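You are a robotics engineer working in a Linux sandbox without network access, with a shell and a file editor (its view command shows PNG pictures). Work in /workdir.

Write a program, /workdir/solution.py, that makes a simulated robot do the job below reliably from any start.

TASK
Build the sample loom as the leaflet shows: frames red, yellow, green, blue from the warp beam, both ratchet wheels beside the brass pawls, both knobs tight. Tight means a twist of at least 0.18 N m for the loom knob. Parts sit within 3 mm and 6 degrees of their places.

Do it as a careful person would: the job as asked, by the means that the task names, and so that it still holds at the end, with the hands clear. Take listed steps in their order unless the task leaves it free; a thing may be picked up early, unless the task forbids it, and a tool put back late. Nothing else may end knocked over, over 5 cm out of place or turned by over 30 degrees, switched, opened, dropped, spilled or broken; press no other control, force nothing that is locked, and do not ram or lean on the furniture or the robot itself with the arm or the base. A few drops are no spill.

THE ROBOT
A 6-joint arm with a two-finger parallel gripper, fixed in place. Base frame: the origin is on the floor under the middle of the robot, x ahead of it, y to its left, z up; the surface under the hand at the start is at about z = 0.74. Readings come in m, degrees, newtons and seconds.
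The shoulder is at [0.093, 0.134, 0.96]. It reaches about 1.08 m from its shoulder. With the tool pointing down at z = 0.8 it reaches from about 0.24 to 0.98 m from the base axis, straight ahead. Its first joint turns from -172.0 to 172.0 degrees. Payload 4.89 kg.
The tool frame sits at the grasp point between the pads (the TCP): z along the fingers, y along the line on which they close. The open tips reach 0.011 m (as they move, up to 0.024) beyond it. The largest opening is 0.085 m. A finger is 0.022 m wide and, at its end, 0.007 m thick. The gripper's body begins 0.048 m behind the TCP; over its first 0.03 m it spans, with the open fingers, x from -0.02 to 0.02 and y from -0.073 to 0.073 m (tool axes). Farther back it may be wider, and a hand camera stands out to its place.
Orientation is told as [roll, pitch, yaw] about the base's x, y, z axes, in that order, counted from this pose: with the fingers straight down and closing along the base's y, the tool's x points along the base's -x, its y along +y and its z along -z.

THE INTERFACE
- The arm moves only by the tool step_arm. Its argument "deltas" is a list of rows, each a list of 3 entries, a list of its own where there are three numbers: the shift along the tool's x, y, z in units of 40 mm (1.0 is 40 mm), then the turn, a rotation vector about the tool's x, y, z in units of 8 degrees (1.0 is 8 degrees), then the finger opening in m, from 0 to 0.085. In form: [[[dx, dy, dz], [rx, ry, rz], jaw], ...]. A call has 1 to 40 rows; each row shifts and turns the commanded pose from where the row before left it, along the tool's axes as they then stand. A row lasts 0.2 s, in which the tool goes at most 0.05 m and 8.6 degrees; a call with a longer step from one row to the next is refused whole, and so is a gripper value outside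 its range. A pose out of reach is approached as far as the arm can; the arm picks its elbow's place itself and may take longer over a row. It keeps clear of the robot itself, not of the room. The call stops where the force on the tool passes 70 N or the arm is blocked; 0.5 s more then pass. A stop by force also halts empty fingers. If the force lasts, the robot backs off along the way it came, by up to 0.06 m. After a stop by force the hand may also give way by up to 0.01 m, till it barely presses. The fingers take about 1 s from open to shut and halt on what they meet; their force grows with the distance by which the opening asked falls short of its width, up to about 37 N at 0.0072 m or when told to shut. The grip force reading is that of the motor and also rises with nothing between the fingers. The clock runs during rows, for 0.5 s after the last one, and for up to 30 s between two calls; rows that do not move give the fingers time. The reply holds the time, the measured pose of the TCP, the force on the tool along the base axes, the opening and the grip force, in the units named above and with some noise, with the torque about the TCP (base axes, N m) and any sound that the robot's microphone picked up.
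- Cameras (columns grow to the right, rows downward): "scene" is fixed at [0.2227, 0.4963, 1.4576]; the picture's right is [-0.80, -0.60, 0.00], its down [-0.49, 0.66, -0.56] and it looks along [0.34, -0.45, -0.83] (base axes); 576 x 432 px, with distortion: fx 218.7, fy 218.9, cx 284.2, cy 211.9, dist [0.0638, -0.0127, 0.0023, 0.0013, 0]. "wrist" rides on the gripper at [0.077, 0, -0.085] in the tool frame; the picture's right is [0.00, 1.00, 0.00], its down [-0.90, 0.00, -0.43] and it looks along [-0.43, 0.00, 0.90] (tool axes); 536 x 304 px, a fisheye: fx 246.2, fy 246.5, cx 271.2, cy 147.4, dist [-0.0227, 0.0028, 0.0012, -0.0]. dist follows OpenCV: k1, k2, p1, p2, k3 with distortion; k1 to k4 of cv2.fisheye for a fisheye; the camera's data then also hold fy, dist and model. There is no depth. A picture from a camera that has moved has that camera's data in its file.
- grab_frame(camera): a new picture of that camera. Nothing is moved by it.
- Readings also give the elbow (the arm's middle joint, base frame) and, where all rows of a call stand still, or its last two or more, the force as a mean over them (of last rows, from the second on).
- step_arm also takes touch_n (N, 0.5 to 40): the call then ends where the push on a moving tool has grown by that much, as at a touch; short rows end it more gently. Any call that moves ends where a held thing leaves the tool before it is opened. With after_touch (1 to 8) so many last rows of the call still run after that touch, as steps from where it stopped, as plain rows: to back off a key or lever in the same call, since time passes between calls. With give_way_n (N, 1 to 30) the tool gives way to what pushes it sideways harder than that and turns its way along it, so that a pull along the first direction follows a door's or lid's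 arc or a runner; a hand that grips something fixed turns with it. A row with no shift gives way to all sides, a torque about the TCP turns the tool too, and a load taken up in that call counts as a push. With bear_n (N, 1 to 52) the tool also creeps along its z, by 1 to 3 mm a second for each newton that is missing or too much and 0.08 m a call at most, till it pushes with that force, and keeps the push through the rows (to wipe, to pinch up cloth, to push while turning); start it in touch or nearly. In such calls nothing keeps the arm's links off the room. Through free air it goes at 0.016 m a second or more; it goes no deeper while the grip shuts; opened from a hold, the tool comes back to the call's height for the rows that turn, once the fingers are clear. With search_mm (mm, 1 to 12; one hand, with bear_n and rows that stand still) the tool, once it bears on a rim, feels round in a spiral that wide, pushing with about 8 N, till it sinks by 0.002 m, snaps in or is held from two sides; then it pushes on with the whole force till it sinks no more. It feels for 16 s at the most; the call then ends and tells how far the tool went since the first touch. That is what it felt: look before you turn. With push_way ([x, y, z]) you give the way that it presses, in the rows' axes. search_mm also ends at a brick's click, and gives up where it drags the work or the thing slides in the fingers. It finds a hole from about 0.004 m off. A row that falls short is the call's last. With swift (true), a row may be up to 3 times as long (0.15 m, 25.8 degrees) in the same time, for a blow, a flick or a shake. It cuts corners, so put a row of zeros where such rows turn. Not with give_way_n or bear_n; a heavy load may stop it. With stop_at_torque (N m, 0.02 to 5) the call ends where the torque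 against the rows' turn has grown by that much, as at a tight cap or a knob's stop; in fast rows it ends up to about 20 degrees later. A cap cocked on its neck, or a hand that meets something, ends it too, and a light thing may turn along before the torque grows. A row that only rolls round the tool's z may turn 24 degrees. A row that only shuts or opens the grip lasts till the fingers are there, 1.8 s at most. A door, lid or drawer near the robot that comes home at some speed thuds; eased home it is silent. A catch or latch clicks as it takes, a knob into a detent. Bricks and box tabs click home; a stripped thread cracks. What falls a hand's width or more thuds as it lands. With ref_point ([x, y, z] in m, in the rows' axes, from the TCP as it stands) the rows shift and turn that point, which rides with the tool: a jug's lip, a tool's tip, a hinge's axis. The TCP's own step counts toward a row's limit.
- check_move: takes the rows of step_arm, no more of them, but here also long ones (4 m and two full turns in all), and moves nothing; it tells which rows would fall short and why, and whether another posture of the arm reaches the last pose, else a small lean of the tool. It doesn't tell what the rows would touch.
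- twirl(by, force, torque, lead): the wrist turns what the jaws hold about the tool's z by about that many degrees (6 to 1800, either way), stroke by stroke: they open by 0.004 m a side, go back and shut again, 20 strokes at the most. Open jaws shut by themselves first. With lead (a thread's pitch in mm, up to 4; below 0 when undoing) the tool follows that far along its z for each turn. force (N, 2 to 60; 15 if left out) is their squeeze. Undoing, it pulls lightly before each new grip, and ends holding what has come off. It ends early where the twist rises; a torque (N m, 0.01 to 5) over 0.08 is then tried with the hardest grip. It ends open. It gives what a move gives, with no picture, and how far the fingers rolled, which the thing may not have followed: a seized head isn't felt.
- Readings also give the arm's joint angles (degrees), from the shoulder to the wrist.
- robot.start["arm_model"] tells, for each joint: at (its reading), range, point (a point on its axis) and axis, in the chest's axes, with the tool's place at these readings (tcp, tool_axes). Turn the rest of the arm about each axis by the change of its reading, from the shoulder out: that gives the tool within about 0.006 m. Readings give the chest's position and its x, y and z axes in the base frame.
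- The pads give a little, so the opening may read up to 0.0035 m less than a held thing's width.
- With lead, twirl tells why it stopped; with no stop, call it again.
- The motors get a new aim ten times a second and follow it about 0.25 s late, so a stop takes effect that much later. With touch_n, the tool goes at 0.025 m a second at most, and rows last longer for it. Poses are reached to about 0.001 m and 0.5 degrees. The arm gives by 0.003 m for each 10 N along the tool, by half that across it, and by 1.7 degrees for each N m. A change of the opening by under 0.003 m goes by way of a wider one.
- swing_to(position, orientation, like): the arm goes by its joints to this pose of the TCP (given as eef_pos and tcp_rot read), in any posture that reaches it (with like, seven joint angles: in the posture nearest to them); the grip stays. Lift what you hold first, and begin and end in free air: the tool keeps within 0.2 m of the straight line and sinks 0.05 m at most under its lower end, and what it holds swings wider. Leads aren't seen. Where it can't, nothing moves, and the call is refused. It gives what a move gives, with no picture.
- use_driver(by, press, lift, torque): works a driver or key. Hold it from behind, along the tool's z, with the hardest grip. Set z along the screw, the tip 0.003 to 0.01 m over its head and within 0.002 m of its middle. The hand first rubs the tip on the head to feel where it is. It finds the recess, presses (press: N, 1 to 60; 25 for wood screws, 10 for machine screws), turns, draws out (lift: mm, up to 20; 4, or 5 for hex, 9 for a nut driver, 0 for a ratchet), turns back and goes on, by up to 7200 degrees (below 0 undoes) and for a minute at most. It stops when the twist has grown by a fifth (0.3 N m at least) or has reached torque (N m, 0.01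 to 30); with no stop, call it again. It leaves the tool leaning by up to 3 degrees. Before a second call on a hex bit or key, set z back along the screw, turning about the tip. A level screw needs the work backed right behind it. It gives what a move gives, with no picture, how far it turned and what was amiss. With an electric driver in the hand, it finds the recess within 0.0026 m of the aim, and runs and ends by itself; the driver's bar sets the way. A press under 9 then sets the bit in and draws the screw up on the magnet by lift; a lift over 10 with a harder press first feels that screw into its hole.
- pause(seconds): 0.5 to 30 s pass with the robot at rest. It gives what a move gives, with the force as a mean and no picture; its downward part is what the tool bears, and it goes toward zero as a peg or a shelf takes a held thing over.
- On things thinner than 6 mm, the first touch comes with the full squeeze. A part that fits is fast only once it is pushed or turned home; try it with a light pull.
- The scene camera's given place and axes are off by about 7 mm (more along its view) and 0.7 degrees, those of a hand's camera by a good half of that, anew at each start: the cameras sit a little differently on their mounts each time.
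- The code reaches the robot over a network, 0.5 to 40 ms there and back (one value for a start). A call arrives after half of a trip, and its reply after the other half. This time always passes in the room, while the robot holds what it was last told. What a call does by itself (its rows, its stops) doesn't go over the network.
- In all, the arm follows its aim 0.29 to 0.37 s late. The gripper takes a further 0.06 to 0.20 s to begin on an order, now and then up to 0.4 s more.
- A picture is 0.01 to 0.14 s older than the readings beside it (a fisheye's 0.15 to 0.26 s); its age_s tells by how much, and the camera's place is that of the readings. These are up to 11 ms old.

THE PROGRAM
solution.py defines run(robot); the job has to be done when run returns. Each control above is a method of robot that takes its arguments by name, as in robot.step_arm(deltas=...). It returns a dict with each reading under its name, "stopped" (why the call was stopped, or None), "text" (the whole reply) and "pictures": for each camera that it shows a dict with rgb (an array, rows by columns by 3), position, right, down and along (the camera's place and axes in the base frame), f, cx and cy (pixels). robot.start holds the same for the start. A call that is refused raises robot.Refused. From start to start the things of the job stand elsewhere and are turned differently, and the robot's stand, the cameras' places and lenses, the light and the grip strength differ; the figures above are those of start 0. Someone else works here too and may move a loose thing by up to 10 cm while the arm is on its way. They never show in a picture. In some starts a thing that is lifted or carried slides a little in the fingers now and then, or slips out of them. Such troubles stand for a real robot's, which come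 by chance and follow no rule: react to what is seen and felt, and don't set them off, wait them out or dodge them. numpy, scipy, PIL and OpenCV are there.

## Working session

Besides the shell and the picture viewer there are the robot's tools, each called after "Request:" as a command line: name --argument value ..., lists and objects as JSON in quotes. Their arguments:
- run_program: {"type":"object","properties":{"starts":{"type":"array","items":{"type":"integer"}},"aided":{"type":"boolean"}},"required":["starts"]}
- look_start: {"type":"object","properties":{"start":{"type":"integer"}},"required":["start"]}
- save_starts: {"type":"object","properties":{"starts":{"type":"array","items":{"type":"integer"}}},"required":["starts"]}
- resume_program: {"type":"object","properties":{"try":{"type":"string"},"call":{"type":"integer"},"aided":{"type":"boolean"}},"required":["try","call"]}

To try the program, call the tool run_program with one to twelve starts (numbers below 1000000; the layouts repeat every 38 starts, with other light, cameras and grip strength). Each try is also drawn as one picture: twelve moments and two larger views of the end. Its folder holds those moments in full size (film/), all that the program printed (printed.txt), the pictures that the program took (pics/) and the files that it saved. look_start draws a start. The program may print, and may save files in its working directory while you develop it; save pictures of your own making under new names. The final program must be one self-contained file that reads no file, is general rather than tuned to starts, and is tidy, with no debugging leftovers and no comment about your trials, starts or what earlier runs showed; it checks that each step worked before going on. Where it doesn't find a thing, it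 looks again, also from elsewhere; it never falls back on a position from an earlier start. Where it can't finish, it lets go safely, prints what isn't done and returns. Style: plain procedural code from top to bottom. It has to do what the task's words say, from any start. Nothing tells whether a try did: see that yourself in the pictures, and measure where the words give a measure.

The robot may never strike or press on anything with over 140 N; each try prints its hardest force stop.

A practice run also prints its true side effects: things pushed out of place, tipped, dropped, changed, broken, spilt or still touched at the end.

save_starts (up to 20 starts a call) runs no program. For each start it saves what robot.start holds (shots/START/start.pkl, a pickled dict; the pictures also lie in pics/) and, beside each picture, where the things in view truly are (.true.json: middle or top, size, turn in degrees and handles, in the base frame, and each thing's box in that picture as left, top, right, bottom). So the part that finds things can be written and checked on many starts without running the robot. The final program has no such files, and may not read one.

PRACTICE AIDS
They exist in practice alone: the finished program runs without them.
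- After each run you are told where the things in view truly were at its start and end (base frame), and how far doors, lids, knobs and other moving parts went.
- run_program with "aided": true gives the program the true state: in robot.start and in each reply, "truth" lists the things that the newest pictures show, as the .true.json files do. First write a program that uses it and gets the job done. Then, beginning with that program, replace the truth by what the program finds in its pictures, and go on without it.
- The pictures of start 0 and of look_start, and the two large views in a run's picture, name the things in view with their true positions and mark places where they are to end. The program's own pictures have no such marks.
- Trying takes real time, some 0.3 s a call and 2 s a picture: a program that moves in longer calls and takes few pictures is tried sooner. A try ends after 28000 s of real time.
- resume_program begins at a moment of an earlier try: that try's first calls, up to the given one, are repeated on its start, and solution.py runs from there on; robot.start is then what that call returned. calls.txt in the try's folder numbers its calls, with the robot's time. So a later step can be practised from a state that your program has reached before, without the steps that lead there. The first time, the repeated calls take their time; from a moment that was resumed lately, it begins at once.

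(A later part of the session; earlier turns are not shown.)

View /tmp/a.png

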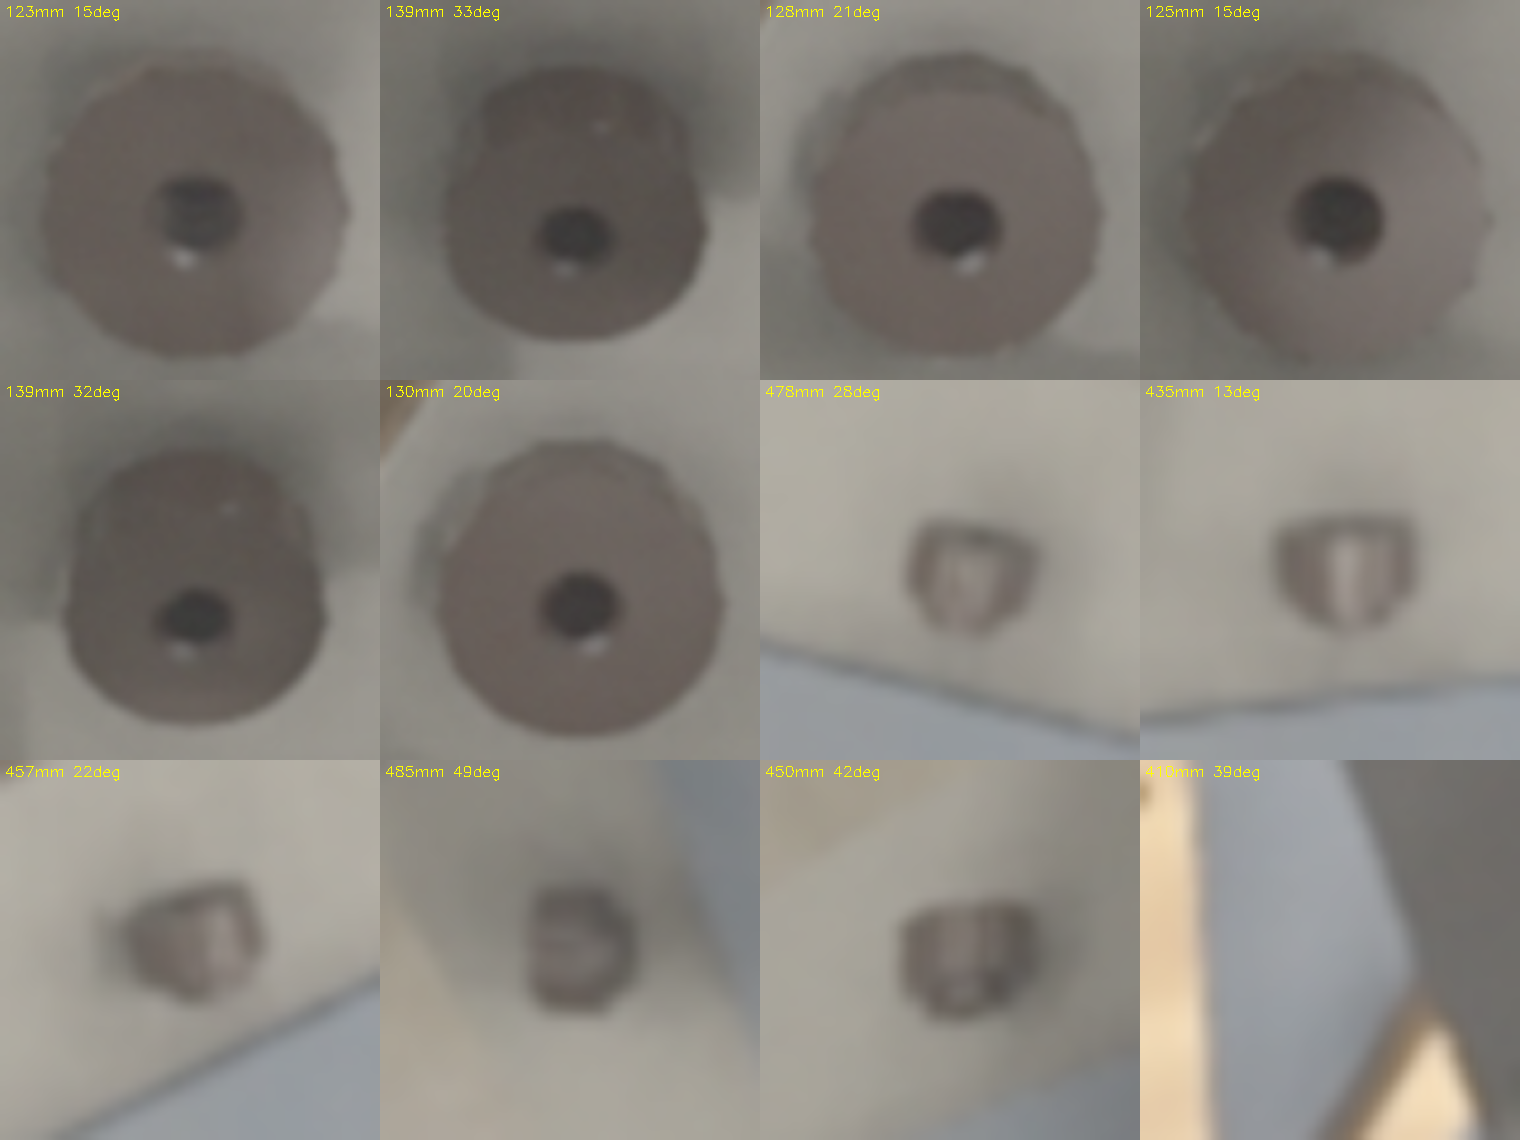

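```bash
cd /workdir; wc -l src/*.py; cat src/a_head.py src/b_models.py src/c_vision.py
```

```text
   65 src/a_head.py
  135 src/b_models.py
  221 src/c_vision.py
  168 src/d_find.py
  193 src/e_motion.py
   98 src/f_survey.py
  139 src/g_pick.py
   57 src/h_place.py
   31 src/k_run.py
 1107 total
"""Builds the sample loom: rollers, heddle frames, reed, reed rail, cross beams, castle board, knobs.

Everything is found with the wrist camera, by fitting the edges of solid models to its pictures.
Poses are 4 x 4 matrices in metres; the models are written in millimetres.
"""
from types import SimpleNamespace

import cv2
import numpy as np
from scipy.spatial.transform import Rotation

MM = 0.001
DEG = np.pi / 180
TABLE_Z = 0.74


# ---------------------------------------------------------------- poses

def shift(x=0.0, y=0.0, z=0.0):
    pose = np.eye(4)
    pose[:3, 3] = x, y, z
    return pose


def turn(axis, degrees):
    pose = np.eye(4)
    pose[:3, :3] = Rotation.from_euler(axis, degrees, degrees=True).as_matrix()
    return pose


def twist(six):
    """The pose of a shift followed by a rotation vector."""
    pose = shift(*six[:3])
    pose[:3, :3] = cv2.Rodrigues(np.array(six[3:], float))[0]
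    return pose


def untwist(pose):
    return np.r_[pose[:3, 3], Rotation.from_matrix(pose[:3, :3]).as_rotvec()]


def inverse(pose):
    return np.linalg.inv(pose)


def carry(pose, points):
    return np.asarray(points) @ pose[:3, :3].T + pose[:3, 3]


def unit(vectors):
    return vectors / (np.linalg.norm(vectors, axis=-1, keepdims=True) + 1e-12)


def heading(vector):
    return np.degrees(np.arctan2(vector[1], vector[0]))


def wrap(degrees):
    return (degrees + 180) % 360 - 180


def angle_between(a, b):
    return np.degrees(np.arccos(np.clip(unit(a) @ unit(b), -1, 1)))


# ---------------------------------------------------------------- models

# A colour is log(red / green), log(blue / green) and log(green), each counted from the table's grey:
# first its usual value, then how far it strays. "any" stands for whatever lies behind a thing.
COLOURS = {
    "any": ((0, 0, 0), (99, 99, 99)),
    "wood": ((0.27, -0.33, -0.15), (0.11, 0.15, 0.8)),
    "walnut": ((0.21, -0.07, -0.65), (0.10, 0.11, 0.45)),
    "yarn": ((-0.14, 0.37, -0.7), (0.10, 0.15, 0.5)),
    "red": ((0.70, -0.02, -0.65), (0.22, 0.13, 0.6)),
    "yellow": ((0.16, -0.65, 0.1), (0.11, 0.30, 0.6)),
    "green": ((-0.35, -0.24, -0.25), (0.15, 0.15, 0.6)),
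    "blue": ((-0.27, 0.46, -0.5), (0.14, 0.17, 0.6)),
    "black": ((0.03, 0.05, -0.9), (0.07, 0.08, 0.42)),
    "knob": ((0.08, 0.04, -0.8), (0.07, 0.08, 0.5)),
    "brass": ((0.17, -0.45, -0.4), (0.12, 0.25, 0.8)),
    "steel": ((0.03, 0.0, 0.0), (0.15, 0.2, 1.5)),
    "hole": ((0.2, -0.15, -1.2), (0.4, 0.4, 1.2)),
    "paper": ((0.0, 0.03, 0.55), (0.10, 0.12, 0.3)),
    "table": ((0.0, 0.0, -0.05), (0.05, 0.06, 0.45)),
}
COLOUR_NAMES = list(COLOURS)
COLOUR_MEAN = np.array([COLOURS[name][0] for name in COLOUR_NAMES], np.float32)
COLOUR_SPREAD = np.array([COLOURS[name][1] for name in COLOUR_NAMES], np.float32)


def box(x, y, z, colour, axis=-1):
    """A box between these limits; with an axis, the cylinder along it that fills the box."""
    limits = np.sort(np.array([x, y, z], float), axis=1) * MM
    return SimpleNamespace(low=limits[:, 0], high=limits[:, 1], colour=COLOUR_NAMES.index(colour), axis=axis)


def rod(x, diameter, colour):
    return box(x, (-diameter / 2, diameter / 2), (-diameter / 2, diameter / 2), colour, axis=0)


def peg(x, y, z, diameter, colour):
    return box((x - diameter / 2, x + diameter / 2), (y - diameter / 2, y + diameter / 2), z, colour, axis=2)


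def model(solids, spacing):
    """The solids with points along their edges and rims, and the edges' directions there."""
    points, tangents = [], []
    for solid in solids:
        middle, half = (solid.low + solid.high) / 2, (solid.high - solid.low) / 2
        for along in range(3) if solid.axis < 0 else [solid.axis]:
            a, b, c = np.roll(np.eye(3), -along, axis=0)
            if solid.axis < 0:
                count = max(2, round(2 * half[along] / (spacing * MM)))
                steps = (np.arange(count) + 0.5) / count * 2 - 1
                for corner in (b + c, b - c, c - b, -b - c):
                    points.append(middle + (steps[:, None] * a + corner) * half)
                    tangents.append(np.tile(a, (count, 1)))
            else:
                count = max(12, round(2 * np.pi * (half @ b) / (spacing * MM)))
                angles = np.arange(count)[:, None] * 2 * np.pi / count
                for end in (a, -a):
                    points.append(middle + (end + np.cos(angles) * b + np.sin(angles) * c) * half)
                    tangents.append(np.cos(angles) * c - np.sin(angles) * b)
    low, high = np.min([s.low for s in solids], axis=0), np.max([s.high for s in solids], axis=0)
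    return SimpleNamespace(solids=solids, points=np.vstack(points), tangents=np.vstack(tangents),
                           spacing=spacing * MM, low=low, high=high)


def loom_model():
    """x runs from the warp beam to the take-up roller, z up from the table; the pawls are on the -y side."""
    solids = [box((-151, 151), (-82, 82), (0, 17), "wood")]
    ribs = [-61] + [slot + side * 4.6 for slot in (-45, -25, -5, 15) for side in (-1, 1)] + [31]
    for side in (1, -1):
        wall, inner = (side * 66, side * 82), (side * 57.2, side * 66)
        solids += [box((-151, 151), wall, (17, 39), "wood"), box((-61, 31), wall, (57, 117), "wood"),
                   box((-61, 31), inner, (17, 31), "wood"), box((52, 74), wall, (57, 96.6), "walnut"),
                   peg(-15, side * 74, (117, 136), 5.5, "steel"), peg(63, side * 74, (96.6, 109.5), 5, "steel")]
        solids += [box(x, wall, (39, 57), "wood") for x in ((-151, -105.8), (-94.2, 96.8), (108.4, 151))]
        solids += [box(ribs[i:i + 2], inner, (31, 116), "wood") for i in range(0, 10, 2)]
        for end in (1, -1):
            solids += [box((end * 129.2, end * 151), wall, (57, 81), "wood"),
                       peg(end * 140, side * 74, (81, 93.6), 5, "steel"),
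                       box((63 + end * 4.8, 63 + end * 11), inner, (17, 96.6), "walnut")]
    return model(solids, 5)


def roller_model(*winding):
    """x runs along the axle, the ratchet wheel is at -x."""
    return model([*winding, rod((-62, 62), 30, "wood"), rod((-86, 86), 9.5, "steel"), rod((-90, -86), 30, "brass")], 3)


def frame_model(height, colour):
    top = height / 2
    return model([box((-65, 65), (-4, 4), (side * top, side * (top - 12)), colour) for side in (1, -1)]
                 + [box((side * 65, side * 54), (-4, 4), (-top, top), colour) for side in (1, -1)], 2.5)


def bar_model(width, height, colour):
    holes = [peg(x, 0, (-height / 2 - 0.05, height / 2 + 0.05), 7.4, "hole") for x in (-74, 74)]
    return model([box((-86, 86), (-width / 2, width / 2), (-height / 2, height / 2), colour)] + holes, 2.5)


def part(name, kind, shape, x, z, drop, y=0):
    """x, y and z give the part's place in the loom; it goes down into that place from drop higher up."""
    body = shape.solids[0]
    size = body.high - body.low
    return SimpleNamespace(name=name, kind=kind, shape=shape, colour=body.colour, length=size[0], width=size[1],
                           top=body.high[2], place=shift(x * MM, y * MM, z * MM) @ turn("z", 90), drop=drop * MM,
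                           pose=None, guesses=[], done=False)


def parts_list():
    """The parts in the leaflet's order."""
    beam = bar_model(22, 18, "wood")
    knob = model([peg(0, 0, (-9, 9), 27.4, "knob"), peg(0, 0, (-9.05, 9.05), 7.4, "hole")], 1.5)
    return [part("warp beam", "roller", roller_model(rod((-50, 50), 41, "yarn")), -100, 44, 18),
            part("take-up roller", "roller", roller_model(), 102.6, 44, 18),
            part("red heddle frame", "frame", frame_model(80, "red"), -45, 71, 86),
            part("yellow heddle frame", "frame", frame_model(80, "yellow"), -25, 71, 86),
            part("green heddle frame", "frame", frame_model(80, "green"), -5, 71, 86),
            part("blue heddle frame", "frame", frame_model(80, "blue"), 15, 71, 86),
            part("reed", "frame", frame_model(64, "black"), 63, 63, 66),
            part("reed rail", "bar", bar_model(20, 16, "walnut"), 63, 104.6, 13),
            part("back cross beam", "bar", beam, -140, 90, 13),
            part("front cross beam", "bar", beam, 140, 90, 13),
            part("castle board", "bar", bar_model(50, 12, "wood"), -15, 123, 19),
            part("first knob", "knob", knob, -15, 138, 7, y=74),
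            part("second knob", "knob", knob, -15, 138, 7, y=-74)]


LOOM = loom_model()
LOOM_BULK = model([box((-153, 153), (-86, 84), (0, 60), "wood")]
                  + [box(x, (side * 56, side * 84), (0, top), "wood") for side in (1, -1)
                     for x, top in (((-63, 33), 118), ((50, 76), 108), ((128, 153), 92), ((-153, -128), 92))], 20)
LEAFLET = model([box((-210, 210), (0, 310), (-3, 0), "paper")], 10)
LEAFLET_SLOPE = 59
BENCH_LENGTH, BENCH_DEPTH = 1.32, 0.78


# ---------------------------------------------------------------- pictures

def tip_reach(gap):
    """How far the finger tips reach beyond the TCP at this opening."""
    return np.sqrt(0.0571 ** 2 - (gap / 2 - 0.0049) ** 2) - 0.0325


def camera_pose(raw):
    pose = shift(*raw["position"])
    pose[:3, :3] = Rotation.from_matrix(np.stack([raw["right"], raw["down"], raw["along"]], axis=1)).as_matrix()
    return pose


def to_pixels(lens, points):
    """Where points in the camera's frame show in the fisheye picture."""
    radius = np.hypot(points[..., 0], points[..., 1]) + 1e-12
    angle = np.arctan2(radius, points[..., 2])
    square, k = angle * angle, lens.dist
    scale = angle * (1 + square * (k[0] + square * (k[1] + square * (k[2] + square * k[3])))) / radius
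    return points[..., :2] * scale[..., None] * lens.focal + lens.centre


def eye(picture):
    """The camera's true pose: the given one, corrected by the calibration of its mount."""
    return picture.given @ picture.lens.correction


def project(picture, points):
    return to_pixels(picture.lens, carry(inverse(eye(picture)), points))


def sample(image, pixels):
    flat = np.ascontiguousarray(pixels.reshape(-1, pixels.shape[-2], 2), np.float32)
    values = cv2.remap(image, flat, None, cv2.INTER_LINEAR)
    return values.reshape(pixels.shape[:-1] + image.shape[2:])


def free_view(lens, gap, shape):
    """1 where the picture shows the room, 0 on the fingers and outside the lens's circle."""
    free = np.zeros(shape, np.uint8)
    cv2.circle(free, (shape[1] // 2, shape[0] // 2), shape[1] // 2 - 8, 1, -1)
    free[:2] = free[-2:] = 0
    tip, pad = tip_reach(gap), gap / 2
    slices = [(0.011, pad, pad + 0.0075, tip), (0.011, pad, pad + 0.008, tip - 0.03),
              (0.0145, pad, pad + 0.027, tip - 0.034), (0.02, pad, pad + 0.034, tip - 0.05),
              (0.02, 0.0, 0.075, -0.07)]
    hand = np.zeros(shape, np.uint8)
    for side in (1, -1):
        for pair in zip(slices, slices[1:]):
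            corners = [(x, side * y, z) for half, inner, outer, z in pair for x in (half, -half) for y in (inner, outer)]
            pixels = to_pixels(lens, carry(inverse(lens.mount @ lens.correction), corners))
            cv2.fillConvexPoly(hand, cv2.convexHull(pixels.round().astype(np.int32)), 1)
    free[cv2.dilate(hand, np.ones((lens.margin, lens.margin), np.uint8)) > 0] = 0
    return free.astype(np.float32)


def prepare(lens, raw, gap):
    """A picture with its colours counted from the table's grey."""
    rgb = cv2.GaussianBlur(raw["rgb"].astype(np.float32), (0, 0), 0.6)
    logs = np.log(rgb + 4)
    colours = np.dstack([logs[..., 0] - logs[..., 1], logs[..., 2] - logs[..., 1], logs[..., 1]])
    free = free_view(lens, gap, rgb.shape[:2])
    seen = colours[::3, ::3][free[::3, ::3] > 0]
    grey = np.median(lens.greys, axis=0) if lens.greys else np.array([0.03, -0.1, 4.8])
    for width in (0.06, 0.04) if lens.greys else (0.14, 0.1, 0.06, 0.04):
        near = (np.abs(seen - grey) < [width, width, 0.6]).all(axis=1)
        if near.mean() > 0.03:
            grey = np.median(seen[near], axis=0)
    if len(lens.greys) < 9:
        lens.greys.append(grey)
    usual = np.median(lens.greys, axis=0)
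    grey = np.r_[usual[:2], (usual[2] + grey[2]) / 2]
    given = camera_pose(raw)
    return SimpleNamespace(lens=lens, rgb=rgb, colours=(colours - grey).astype(np.float32), free=free,
                           given=given, tool=given @ inverse(lens.mount))


def likeness(colours, index):
    """From 0 to 1, how much these colours look like the listed colour with this index."""
    distance = (((colours - COLOUR_MEAN[index]) / COLOUR_SPREAD[index]) ** 2).sum(axis=-1)
    return 1 / (1 + (distance / 2.5) ** 2)


# ---------------------------------------------------------------- fitting models to pictures

def cast(solids, origin, rays):
    """For each ray: the distance to the first solid, its colour and a number for the face that is hit."""
    depth = np.full(len(rays), np.inf)
    colour, face = np.zeros(len(rays), int), np.full(len(rays), -1)
    rays = np.where(np.abs(rays) < 1e-9, 1e-9, rays).T.copy()
    for solid in solids:
        one, other = (solid.low - origin)[:, None] / rays, (solid.high - origin)[:, None] / rays
        enter, leave = np.minimum(one, other), np.maximum(one, other)
        if solid.axis >= 0:
            across = [axis for axis in range(3) if axis != solid.axis]
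            offset = (origin - (solid.low + solid.high) / 2)[across]
            radius = (solid.high - solid.low)[across[0]] / 2
            a, b = (rays[across] ** 2).sum(axis=0), offset @ rays[across]
            square = b * b - a * (offset @ offset - radius ** 2)
            root = np.where(square > 0, np.sqrt(np.abs(square)), -1.0)
            enter[across], leave[across] = (-b - root) / a, (-b + root) / a
        near = enter.max(axis=0)
        hit = (near < leave.min(axis=0)) & (near > 0) & (near < depth)
        depth[hit], colour[hit], face[hit] = near[hit], solid.colour, enter[:, hit].argmax(axis=0)
    return depth, colour, face


def outlines(shape, origin):
    """The model's edge points, with those along which its cylinders turn away from this viewpoint."""
    points, tangents = [shape.points], [shape.tangents]
    for solid in shape.solids:
        if solid.axis >= 0:
            middle, half = (solid.low + solid.high) / 2, (solid.high - solid.low) / 2
            axis, radius = np.eye(3)[solid.axis], half[(solid.axis + 1) % 3]
            outward = (origin - middle) * (1 - axis)
            cosine = radius / (np.linalg.norm(outward) + 1e-9)
            if cosine < 1:
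                count = max(2, round(2 * half[solid.axis] / shape.spacing))
                line = middle + ((np.arange(count) + 0.5) / count * 2 - 1)[:, None] * axis * half
                for sine in np.sqrt(1 - cosine ** 2) * np.array([1, -1]):
                    points.append(line + radius * (cosine * unit(outward) + sine * np.cross(axis, unit(outward))))
                    tangents.append(np.tile(axis, (count, 1)))
    return np.vstack(points), np.vstack(tangents)


def visible_edges(picture, shape, pose, blockers=()):
    """The edge points that this picture should show, with the colours on their two sides."""
    to_camera = inverse(eye(picture)) @ pose
    origin = inverse(to_camera)[:3, 3]
    points, tangents = outlines(shape, origin)
    sight = points - origin
    distance = np.linalg.norm(sight, axis=1)
    across = np.cross(tangents, unit(sight))
    keep = np.linalg.norm(across, axis=1) > 0.3
    keep &= sample(picture.free, to_pixels(picture.lens, carry(to_camera, points))) > 0.99
    points, tangents, sight, distance = points[keep], tangents[keep], sight[keep], distance[keep]
    across = unit(across[keep]) * distance[:, None] / picture.lens.focal[0]
    rays = np.vstack([unit(sight + pixels * across) for pixels in (0, -0.3, 0.3, -2, 2)])
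    depth, colour, face = (part.reshape(5, -1) for part in cast(shape.solids, origin, rays))
    depth = np.minimum(depth, 9.0)
    keep = depth[0] > distance - 0.7 * MM
    keep &= (colour[1] != colour[2]) | (face[1] != face[2]) | (np.abs(depth[1] - depth[2]) > 5 * MM)
    for near, far in ((1, 3), (2, 4)):
        keep &= (colour[near] == colour[far]) & (face[near] == face[far])
    for other, other_pose in blockers:
        change = inverse(other_pose) @ pose
        blocked = cast(other.solids, carry(change, origin), rays @ change[:3, :3].T)[0].reshape(5, -1)
        keep &= (blocked > distance - 2 * MM).all(axis=0)
    return SimpleNamespace(points=points[keep], tangents=tangents[keep], across=across[keep], sides=colour[1:3, keep])


def match_edges(picture, edges, pose, reach):
    """Looks across each edge point, up to reach pixels far, for the step in colour that suits it."""
    to_camera = inverse(eye(picture)) @ pose
    pixels, ahead, aside = (to_pixels(picture.lens, carry(to_camera, edges.points + step))
                            for step in (0, edges.tangents * 1e-4, edges.across))
    along = unit(ahead - pixels)
    normal = along[:, ::-1] * [1, -1]
    normal *= np.sign(((aside - pixels) * normal).sum(axis=1))[:, None]
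    steps = np.arange(-2 * reach - 5, 2 * reach + 6) / 2
    line = pixels[:, None] + steps[None, :, None] * normal[:, None]
    rgb, colours = (sum(sample(image, line + k * along[:, None]) for k in (-1, 0, 1)) / 3
                    for image in (picture.rgb, picture.colours))
    free = sample(picture.free, line) > 0.99
    slope = np.linalg.norm(rgb[:, 2:] - rgb[:, :-2], axis=2)
    left, here, right = slope[:, 3:-5], slope[:, 4:-4], slope[:, 5:-3]
    contrast = np.linalg.norm((colours[:, 8:-2] - colours[:, 2:-8]) * [2.5, 2.5, 1], axis=2)
    score = contrast / (contrast + 0.25) * ((here >= left) & (here > right) & free[:, 10:] & free[:, :-10])
    first, second = edges.sides[0][:, None], edges.sides[1][:, None]
    before, after = colours[:, :-10], colours[:, 10:]
    score *= (0.1 + 0.9 * likeness(before, first)) * (0.1 + 0.9 * likeness(after, second))
    score *= 1 - 0.5 * np.where(first == 0, likeness(before, second), np.where(second == 0, likeness(after, first), 0))
    best = (score / (1 + (steps[5:-5] / reach) ** 2)).argmax(axis=1)
    left, here, right, score = (values[np.arange(len(best)), best] for values in (left, here, right, score))
    offset = steps[5:-5][best] + np.clip(0.25 * (right - left) / (2 * here - left - right + 1e-6), -0.5, 0.5)
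    return SimpleNamespace(points=edges.points, normal=normal, offset=offset, score=score,
                           target=((pixels * normal).sum(axis=1) + offset))


def misfit(lens, to_camera, match):
    return (to_pixels(lens, carry(to_camera, match.points)) * match.normal).sum(axis=1) - match.target


def fit(pictures, shape, pose, sigma, reaches, blockers=(), mount_sigma=None):
    """Moves the pose till the model's edges lie on those in the pictures.

    sigma is how far the pose may be from the given one, in mm and degrees along the model's own axes.
    With mount_sigma the camera's mount is calibrated too. Returns the pose and, from 0 to 1, how well
    the pictures bear it out.
    """
    lens, first = pictures[0].lens, pose
    sigma = np.r_[sigma, mount_sigma] if mount_sigma else np.array(sigma)
    sigma = sigma * np.resize([MM] * 3 + [DEG] * 3, len(sigma))
    nudges = [twist(step) for step in np.eye(6) * 1e-5]
    quality = 0.0
    for reach in reaches:
        views = [(picture, visible_edges(picture, shape, pose, blockers)) for picture in pictures]
        views = [(picture, match_edges(picture, edges, pose, reach)) for picture, edges in views if len(edges.points)]
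        scores = np.concatenate([[]] + [match.score for _, match in views])
        if len(scores) < 8:
            return pose, 0.0
        for scale in np.array([0.6, 0.35, 0.2, 0.2]) * max(reach, 2.5):
            errors, slopes = [], []
            for picture, match in views:
                to_camera = inverse(eye(picture)) @ pose
                moved = [to_camera @ nudge for nudge in nudges]
                moved += [inverse(nudge) @ to_camera for nudge in nudges if mount_sigma]
                errors.append(misfit(lens, to_camera, match))
                slopes.append(np.stack([misfit(lens, other, match) - errors[-1] for other in moved], axis=1) / 1e-5)
            errors, slopes = np.concatenate(errors), np.vstack(slopes)
            weights = scores / (1 + (errors / scale) ** 2) ** 2 / scale ** 2 * 0.5
            away = np.r_[untwist(inverse(first) @ pose), untwist(lens.correction)][:len(sigma)]
            step = -np.linalg.solve(slopes.T @ (slopes * weights[:, None]) + np.diag(sigma ** -2),
                                    slopes.T @ (errors * weights) + away / sigma ** 2)
            pose = pose @ twist(step[:6])
            if mount_sigma:
                lens.correction = lens.correction @ twist(step[6:])
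        quality = np.mean(np.minimum(scores / 0.4, 1) / (1 + (errors / 0.9) ** 4))
    return pose, float(quality)
```

```bash
cd /workdir; cat src/d_find.py src/e_motion.py
```

```text
# ---------------------------------------------------------------- finding things

FLAT = (20, 20, 0.02, 0.01, 0.01, 10)
LOOSE = (15, 15, 10, 12, 12, 12)


def grid_points(frame, size, cell):
    """The world points of a grid in the frame's x-y plane, around its origin."""
    x, y = np.meshgrid(*[(np.arange(round(side / cell)) - round(side / cell) // 2) * cell for side in size])
    return carry(frame, np.dstack([x, y, 0 * x]))


def open_view(picture, blockers):
    """1 where neither the fingers nor these things hide the room."""
    free = picture.free.copy()
    for shape, pose in blockers:
        for solid in shape.solids:
            inside = ((shape.points > solid.low - 1e-6) & (shape.points < solid.high + 1e-6)).all(axis=1)
            seen = carry(inverse(eye(picture)) @ pose, shape.points[inside])
            seen = seen[unit(seen)[:, 2] > 0.2]
            if len(seen) > 2:
                cv2.fillConvexPoly(free, cv2.convexHull(to_pixels(picture.lens, seen).round().astype(np.int32)), 0)
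    return free


def top_view(pictures, images, points, blockers=()):
    """The images, one for each picture, laid on these points and averaged; close views count most."""
    total, weights = 0, 0
    for picture, image in zip(pictures, images):
        pixels = project(picture, points)
        sight = eye(picture)[:3, 3] - points
        weight = sample(open_view(picture, blockers), pixels) * (0.3 / np.linalg.norm(sight, axis=-1)) ** 5
        total, weights = total + weight * sample(image, pixels), weights + weight
    return (total / (weights + 1e-9)).astype(np.float32), weights > 1e-4


def likely_poses(pictures, colour, size, height, middle, span, cell, count, blockers=(), rim=0.008):
    """The level poses at which a patch of this colour and size stands out best at this height."""
    points = grid_points(shift(middle[0], middle[1], height), (span, span), cell)
    like, _ = top_view(pictures, [likeness(picture.colours, colour) for picture in pictures], points, blockers)
    half = int((np.hypot(*size) / 2 + rim) / cell) + 1
    y, x = np.mgrid[-half:half + 1, -half:half + 1] * cell
    best, best_yaw = np.full(like.shape, -1.0), np.zeros(like.shape)
    for yaw in np.arange(0, 180, 3.0) if size[0] != size[1] else [0.0]:
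        u, v = x * np.cos(yaw * DEG) + y * np.sin(yaw * DEG), y * np.cos(yaw * DEG) - x * np.sin(yaw * DEG)
        outside = np.maximum(np.abs(u) - size[0] / 2, np.abs(v) - size[1] / 2)
        if size[0] == size[1]:
            outside = np.hypot(u, v) - size[0] / 2
        inner, ring = outside < 0, (outside > cell / 2) & (outside < rim + cell / 2)
        score = cv2.filter2D(like, -1, (inner / inner.sum() - ring / ring.sum()).astype(np.float32),
                             borderType=cv2.BORDER_REPLICATE)
        best_yaw[score > best] = yaw
        best = np.maximum(best, score)
    poses = []
    while len(poses) < count and best.max() > 0.08:
        row, column = np.unravel_index(best.argmax(), best.shape)
        poses.append(shift(*points[row, column]) @ turn("z", best_yaw[row, column]))
        x, y, _ = np.moveaxis(carry(inverse(poses[-1]), points), -1, 0)
        best[(np.abs(x) < max(size[0] / 3, 0.02)) & (np.abs(y) < max(size[1] / 2, 0.012))] = -1
    return poses


def best_fit(pictures, shape, poses, sigma, reaches, blockers=()):
    fits = [fit(pictures, shape, pose, sigma, reaches, blockers) for pose in poses]
    return max(fits, key=lambda result: result[1], default=(None, 0.0))


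def find_loom(pictures, middle, span):
    """The loom's pose and how well the pictures bear it out."""
    spots = likely_poses(pictures, COLOUR_NAMES.index("wood"), (0.31, 0.175), TABLE_Z + 0.05, middle, span,
                         0.006, 2, rim=0.03)
    poses = [spot @ shift(z=-0.05) @ turn("z", flip + off) for spot in spots for flip in (0, 180) for off in (-7, 7)]
    return best_fit(pictures, LOOM, poses, (40, 40, 1, 0.05, 0.05, 20), (20, 14, 10, 6, 3))


def find_bench(pictures, middle):
    """The bench's frame: origin in the middle of its front edge, y towards its back."""
    images = [likeness(picture.colours, COLOUR_NAMES.index("table")) for picture in pictures]
    cell, best = 0.004, (-1, None)
    frame = shift(middle[0], middle[1], TABLE_Z) @ turn("z", heading(middle) - 90)
    like, seen = top_view(pictures, images, grid_points(frame, (1.6, 1.6), cell))
    for yaw in np.arange(-60, 60, 0.5):
        spin = cv2.getRotationMatrix2D((200, 200), yaw, 1)
        rows, known = (cv2.warpAffine(image, spin, (400, 400))[80:200] for image in (like, seen.astype(np.float32)))
        step = ((rows[3:] - rows[:-3]) * known[3:] * known[:-3]).sum(axis=1)
        if step.max() > best[0]:
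            best = step.max(), frame @ turn("z", yaw) @ shift(y=(step.argmax() + 81.5 - 200) * cell)
    frame = best[1]
    points = grid_points(frame @ shift(y=0.25), (2.4, 0.46), cell)
    slopes = []
    for picture in pictures:
        pixels = project(picture, points)
        light, free = sample(picture.colours[..., 2].copy(), pixels), sample(picture.free, pixels)
        weight = (free[:, 3:] * free[:, :-3] > 0.99) / np.linalg.norm(eye(picture)[:3, 3] - points, axis=-1)[:, 3:] ** 4
        slopes.append((np.clip(light[:, 3:] - light[:, :-3], -0.3, 0.3) * weight, weight))
    slope = np.median(sum(s for s, _ in slopes) / (sum(w for _, w in slopes) + 1e-9), axis=0)
    apart = round(BENCH_LENGTH / cell)
    start = (slope[:-apart] - slope[apart:]).argmax()
    return frame @ shift((start + 1.5 - points.shape[1] // 2) * cell + BENCH_LENGTH / 2)


def find_leaflet(pictures, bench, blockers):
    """The pose of the leaflet's sheet, or None."""
    x, y = np.meshgrid(np.linspace(-0.2, 0.2, 9), (0.008, 0.05, 0.1))
    inner = np.c_[x.ravel(), y.ravel(), 0 * x.ravel()]
    outer = np.array([(x, -0.015, 0) for x in np.linspace(-0.2, 0.2, 9)]
                     + [(x, y, 0) for x in (-0.23, 0.23) for y in (0.01, 0.05, 0.1)])
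    marks = carry(turn("x", LEAFLET_SLOPE), np.vstack([inner, outer]))
    feet = grid_points(bench @ shift(y=0.5), (0.9, 0.4), 0.012).reshape(-1, 1, 3)
    images = [np.clip(picture.colours[..., 2], 0, 0.6) for picture in pictures]
    best = -1, None
    for yaw in np.arange(-30, 31, 4):
        spin = (bench @ turn("z", yaw))[:3, :3]
        light, _ = top_view(pictures, images, feet + marks @ spin.T)
        score = light[:, :len(inner)].mean(axis=1) - light[:, len(inner):].mean(axis=1)
        if score.max() > best[0]:
            best = score.max(), shift(*feet[score.argmax(), 0] - bench[:3, 3]) @ bench @ turn("z", yaw)
    pose, quality = fit(pictures, LEAFLET, best[1] @ turn("x", LEAFLET_SLOPE), (15, 8, 15, 1, 3, 3), (12, 8, 4), blockers)
    return pose if quality > 0.15 else None


def surface_match(pictures, shape, pose, blockers=(), only=None):
    """From 0 to 1, how well the pictures show the model's colours where it stands; only picks one colour."""
    values = []
    for picture in pictures:
        origin = carry(inverse(pose), eye(picture)[:3, 3])
        middles = [(s.low + s.high) / 2 + (s.high - s.low) / 2 * SCATTER for s in shape.solids if only in (None, s.colour)]
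        rays = unit(np.vstack(middles) - origin)
        depth, colour, _ = cast(shape.solids, origin, rays)
        keep = np.isfinite(depth) & (colour == only if only else colour == shape.solids[0].colour)
        if keep.any():
            pixels = project(picture, carry(pose, origin + rays[keep] * depth[keep, None]))
            like = likeness(sample(picture.colours, pixels), colour[keep])
            values.append(like[sample(open_view(picture, blockers), pixels) > 0.99])
    values = np.concatenate([[]] + values)
    return float(values.mean()) if len(values) > 5 else 0.0


SCATTER = np.random.default_rng(0).uniform(-0.8, 0.8, (60, 3))


def clearest(pictures, point, count, blockers):
    """The nearest pictures that show this point."""
    showing = [p for p in pictures if sample(open_view(p, blockers), project(p, [point]))[0] > 0.99]
    return sorted(showing, key=lambda picture: np.linalg.norm(eye(picture)[:3, 3] - point))[:count]


def judge(pictures, item, pose, reaches, blockers):
    """The part's pose fitted from this one, and how well its edges and colours show there."""
    sigma = (15, 15, 10, 0.1, 12, 12) if item.kind == "roller" else LOOSE
    pose, quality = fit(pictures, item.shape, pose, sigma, reaches, blockers)
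    return pose, quality * np.sqrt(surface_match(pictures, item.shape, pose, blockers))


def find_part(pictures, item, middle, span, blockers):
    """The poses at which the pictures may show this part, each with its quality, the best first."""
    height = TABLE_Z + {"roller": 0.026, "frame": 0.013 + 2 * item.top}.get(item.kind, 0.006 + 2 * item.top)
    size = (item.length, item.width)
    results = []
    for spot in likely_poses(pictures, item.colour, size, height, middle, span, 0.0025, 8 if span > 0.6 else 4, blockers):
        spot = spot if item.kind == "roller" else spot @ shift(z=-item.top)
        near = clearest(pictures, spot[:3, 3], 3, blockers)
        for flip in (0, 180) if item.kind == "roller" else (0,):
            if near:
                results.append(judge(near, item, spot @ turn("z", flip), (8, 5, 3, 2), blockers))
    return sorted(results, key=lambda result: -result[1])


# ---------------------------------------------------------------- room for the arm

DOWN = turn("y", 180)
UP = np.array([0.0, 0.0, 1.0])
OPEN = 0.085
LONGEST_STRETCH = 0.808
WRIST_RANGE = 168
TABLE = model([box((-2000, 2000), (-2000, 2000), (-500, 0), "table")], 2000)
WALLS = model([box((side * 665, side * 2000), (-2000, 2000), (-500, 2000), "any") for side in (1, -1)], 2000)
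BUMP = model([box((-12, 12), (-5, 5), (-30, 0), "any")], 20)


class Setback(Exception):
    """A step did not work; the text says how."""


def arm_for(job, tools):
    """For each tool pose: the first and last joint angles and the three corners of the wrist."""
    wrist = tools[:, :3, 3] - 0.242 * tools[:, :3, 2]
    x, y = (wrist - job.shoulder)[:, :2].T
    first = np.arctan2(y, x) - np.arcsin(0.134 / np.maximum(np.hypot(x, y), 0.134))
    side = np.c_[-np.sin(first), np.cos(first), 0 * first]
    back = unit(np.cross(side, tools[:, :3, 2]))
    last = np.arctan2(-(back * tools[:, :3, 1]).sum(axis=1), (back * tools[:, :3, 0]).sum(axis=1))
    corners = np.stack([wrist, wrist + 0.1 * back, wrist + 0.1 * back - 0.134 * side], axis=1)
    return first / DEG, last / DEG, corners


def hand_balls(gap):
    """Balls (x, y, z, radius) in the tool's frame that cover the hand and its camera, with some air."""
    tip, pad = tip_reach(gap), gap / 2
    balls = [(0, 0, z, 0.046) for z in np.arange(-0.095, -0.25, -0.025)]
    balls += [(0.085, y, -0.1, 0.03) for y in (-0.008, 0.008)] + [(0.05, 0, -0.11, 0.028), (-0.04, 0, -0.11, 0.022)]
    for side in (1, -1):
        balls += [(x, side * (pad + 0.0036), tip - back, 0.0036)
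                  for x in (-0.0075, 0, 0.0075) for back in (0.0036, 0.011, 0.019, 0.027)]
        for x in (-0.005, 0.005):
            balls += [(x, side * (pad + 0.014), tip - 0.046, 0.015), (x, side * (0.04 + 0.2 * gap), -0.06, 0.019),
                      (x, side * 0.015, -0.068, 0.02)]
    return np.array(balls)


def known_things(job, but=None):
    """The shapes and poses of the loom, the leaflet and the parts that were seen."""
    things = [(LOOM, job.loom)] + [(LEAFLET, job.leaflet)] * (job.leaflet is not None)
    return things + [(item.shape, job.loom @ item.place if item.done else item.pose) for item in job.parts
                     if item is not but and item is not job.held and (item.done or item.pose is not None)]


def clearance(job, tools, gap, but=None, load=None):
    """For each tool pose, the least distance from the arm, and its load, to anything; -1 out of reach."""
    tools = np.asarray(tools)
    _, last, corners = arm_for(job, tools)
    balls = hand_balls(gap)
    if load is not None:
        balls = np.vstack([balls, np.c_[load, np.zeros(len(load))]])
    centres = np.einsum("nij,bj->nbi", tools[:, :3, :3], balls[:, :3]) + tools[:, None, :3, 3]
    centres, radii = np.concatenate([centres, corners], axis=1), np.r_[balls[:, 3], [0.075] * 3]
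    least = np.full(centres.shape[:2], 0.05)
    fixed = [(TABLE, shift(z=TABLE_Z))] + [(WALLS, job.bench)] * (job.bench is not None)
    for shape, pose in fixed + known_things(job, but) + job.bumps:
        points = carry(inverse(pose), centres)
        near = (np.maximum(shape.low - points, points - shape.high).max(axis=2) - radii) < least
        points, radius = points[near], np.broadcast_to(radii, near.shape)[near]
        for solid in shape.solids:
            beyond = np.maximum(solid.low - points, points - solid.high)
            distance = np.linalg.norm(np.maximum(beyond, 0), axis=1) + np.minimum(beyond.max(axis=1), 0)
            least[near] = np.minimum(least[near], distance - radius)
    stretch = np.linalg.norm(corners[:, 2] - job.shoulder, axis=1)
    return np.where((stretch < LONGEST_STRETCH) & (stretch > 0.25) & (np.abs(last) < WRIST_RANGE), least.min(axis=1), -1)


# ---------------------------------------------------------------- moving

def take_reading(job, reading):
    job.reading, job.gap = reading, reading["finger_gap"]
    job.tool = shift(*reading["eef_pos"]) @ turn("xyz", reading["tcp_rot"]) @ DOWN


def lean_and_yaw(tool):
    """The tool's orientation as a turn about the vertical followed by a lean."""
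    lean = unit(np.cross(tool[:3, 2], UP)) * angle_between(-UP, tool[:3, 2]) * DEG
    return lean, heading(-(twist(np.r_[0, 0, 0, -lean]) @ tool)[:3, 0])


def line(job, start, goal, step):
    """The poses after start on a straight way to goal; the hand turns the way that the wrist allows."""
    (lean, yaw), (last_lean, last_yaw) = lean_and_yaw(start), lean_and_yaw(goal)
    first, last, _ = arm_for(job, np.array([start, goal]))
    spin = wrap(last_yaw - yaw)
    spin += 360 * round((first[1] - first[0] - last[1] + last[0] - spin) / 360)
    way = goal[:3, 3] - start[:3, 3]
    count = int(max(np.linalg.norm(way) / step, (abs(spin) + np.linalg.norm(last_lean - lean) / DEG) / 8)) + 1
    return [twist(np.r_[start[:3, 3] + share * way, lean + share * (last_lean - lean)]) @ turn("z", yaw + share * spin)
            @ DOWN for share in np.arange(1, count + 1) / count]


def follow(job, poses, **options):
    """Moves through the poses and tells whether it got through with no stop.

    The joints stick a little, so the aim is drawn part of the way to where the tool truly is.
    """
    poses = poses + poses[-1:]
    for first in range(0, len(poses), 40):
        batch = poses[first:first + 40]
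        steps = [untwist(inverse(a) @ b) for a, b in zip([job.aim] + batch, batch)]
        rows = [[(step[:3] / 0.04).tolist(), (step[3:] / (8 * DEG)).tolist(), job.jaw] for step in steps]
        take_reading(job, job.robot.step_arm(deltas=rows, **options))
        lag = untwist(inverse(batch[-1]) @ job.tool)
        job.aim = job.tool if job.reading["stopped"] else batch[-1] @ twist(lag * 0.25)
        if job.held and job.gap < job.held.width - 0.006:
            job.held.pose, job.held = None, None
            raise Setback("it slipped out of the fingers")
        if job.reading["stopped"]:
            return False
    return True


def move(job, goal, step=0.02, **options):
    return follow(job, line(job, job.aim, goal, step), **options)


def feel_towards(job, goal, step, force):
    """Goes to the goal unless it meets this force twice at one spot."""
    before = None
    while not move(job, goal, step, touch_n=force):
        if before is not None and np.linalg.norm(job.tool[:3, 3] - before) < 1.2 * MM:
            return False
        before = job.tool[:3, 3]
    return True


def set_jaw(job, opening):
    job.jaw = float(np.clip(opening, 0, OPEN))
    take_reading(job, job.robot.step_arm(deltas=[[[0, 0, 0], [0, 0, 0], job.jaw]]))


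def raised(pose, height):
    return shift(z=height) @ pose


def load_points(job):
    """Points of the held part, in the tool's frame."""
    return carry(job.grip, job.held.shape.points[::7]) if job.held else None


def travel(job, goal):
    """Goes to the goal by the lowest way that is clear: up and towards the robot, across, and down."""
    routes = [[goal]]
    for height in (0.92, 0.96, 1.0, 1.05, 1.1):
        for pull in (0, 0.06, 0.15):
            tops = [shift(*pull * unit(job.shoulder - end[:3, 3]) * [1, 1, 0] + UP * max(height - end[2, 3], 0)) @ end
                    for end in (job.tool, goal)]
            routes.append(tops + [goal])
    gap, load = job.held.width if job.held else job.jaw, load_points(job)
    ends = clearance(job, [job.tool, goal], gap, load=load)
    best = -1, None
    for route in routes:
        poses = [pose for a, b in zip([job.tool] + route, route) for pose in line(job, a, b, 0.012)]
        places = np.array([pose[:3, 3] for pose in poses])
        wanted = np.minimum(0.03, np.minimum(*[room - 0.002 + 0.3 * np.linalg.norm(places - end[:3, 3], axis=1)
                                               for room, end in zip(ends, (job.tool, goal))]))
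        spare = (clearance(job, poses, gap, load=load) - wanted).min()
        if spare > best[0]:
            best = spare, route
        if spare >= 0:
            break
    if best[0] < -0.015:
        raise Setback("there is no clear way")
    poses, start = [], job.aim
    for corner in best[1]:
        poses += line(job, start, corner, 0.03 if job.held else 0.04) + [corner]
        start = corner
    if not follow(job, poses):
        raise Setback("the arm was stopped on its way: " + job.reading["stopped"])


def settle(job, goal, point, tolerance):
    """Goes to the goal, then shifts the hand till this point of the tool's frame is right across the fingers."""
    move(job, goal, 0.008)
    for _ in range(3):
        miss = carry(goal, point) - carry(job.tool, point)
        miss -= goal[:3, 2] * (miss @ goal[:3, 2])
        if np.linalg.norm(miss) < tolerance:
            break
        move(job, shift(*miss * 0.8) @ job.aim)


def photo(job):
    raw = job.robot.grab_frame(camera="wrist")["pictures"]["wrist"]
    return prepare(job.lens, raw, job.gap)
```

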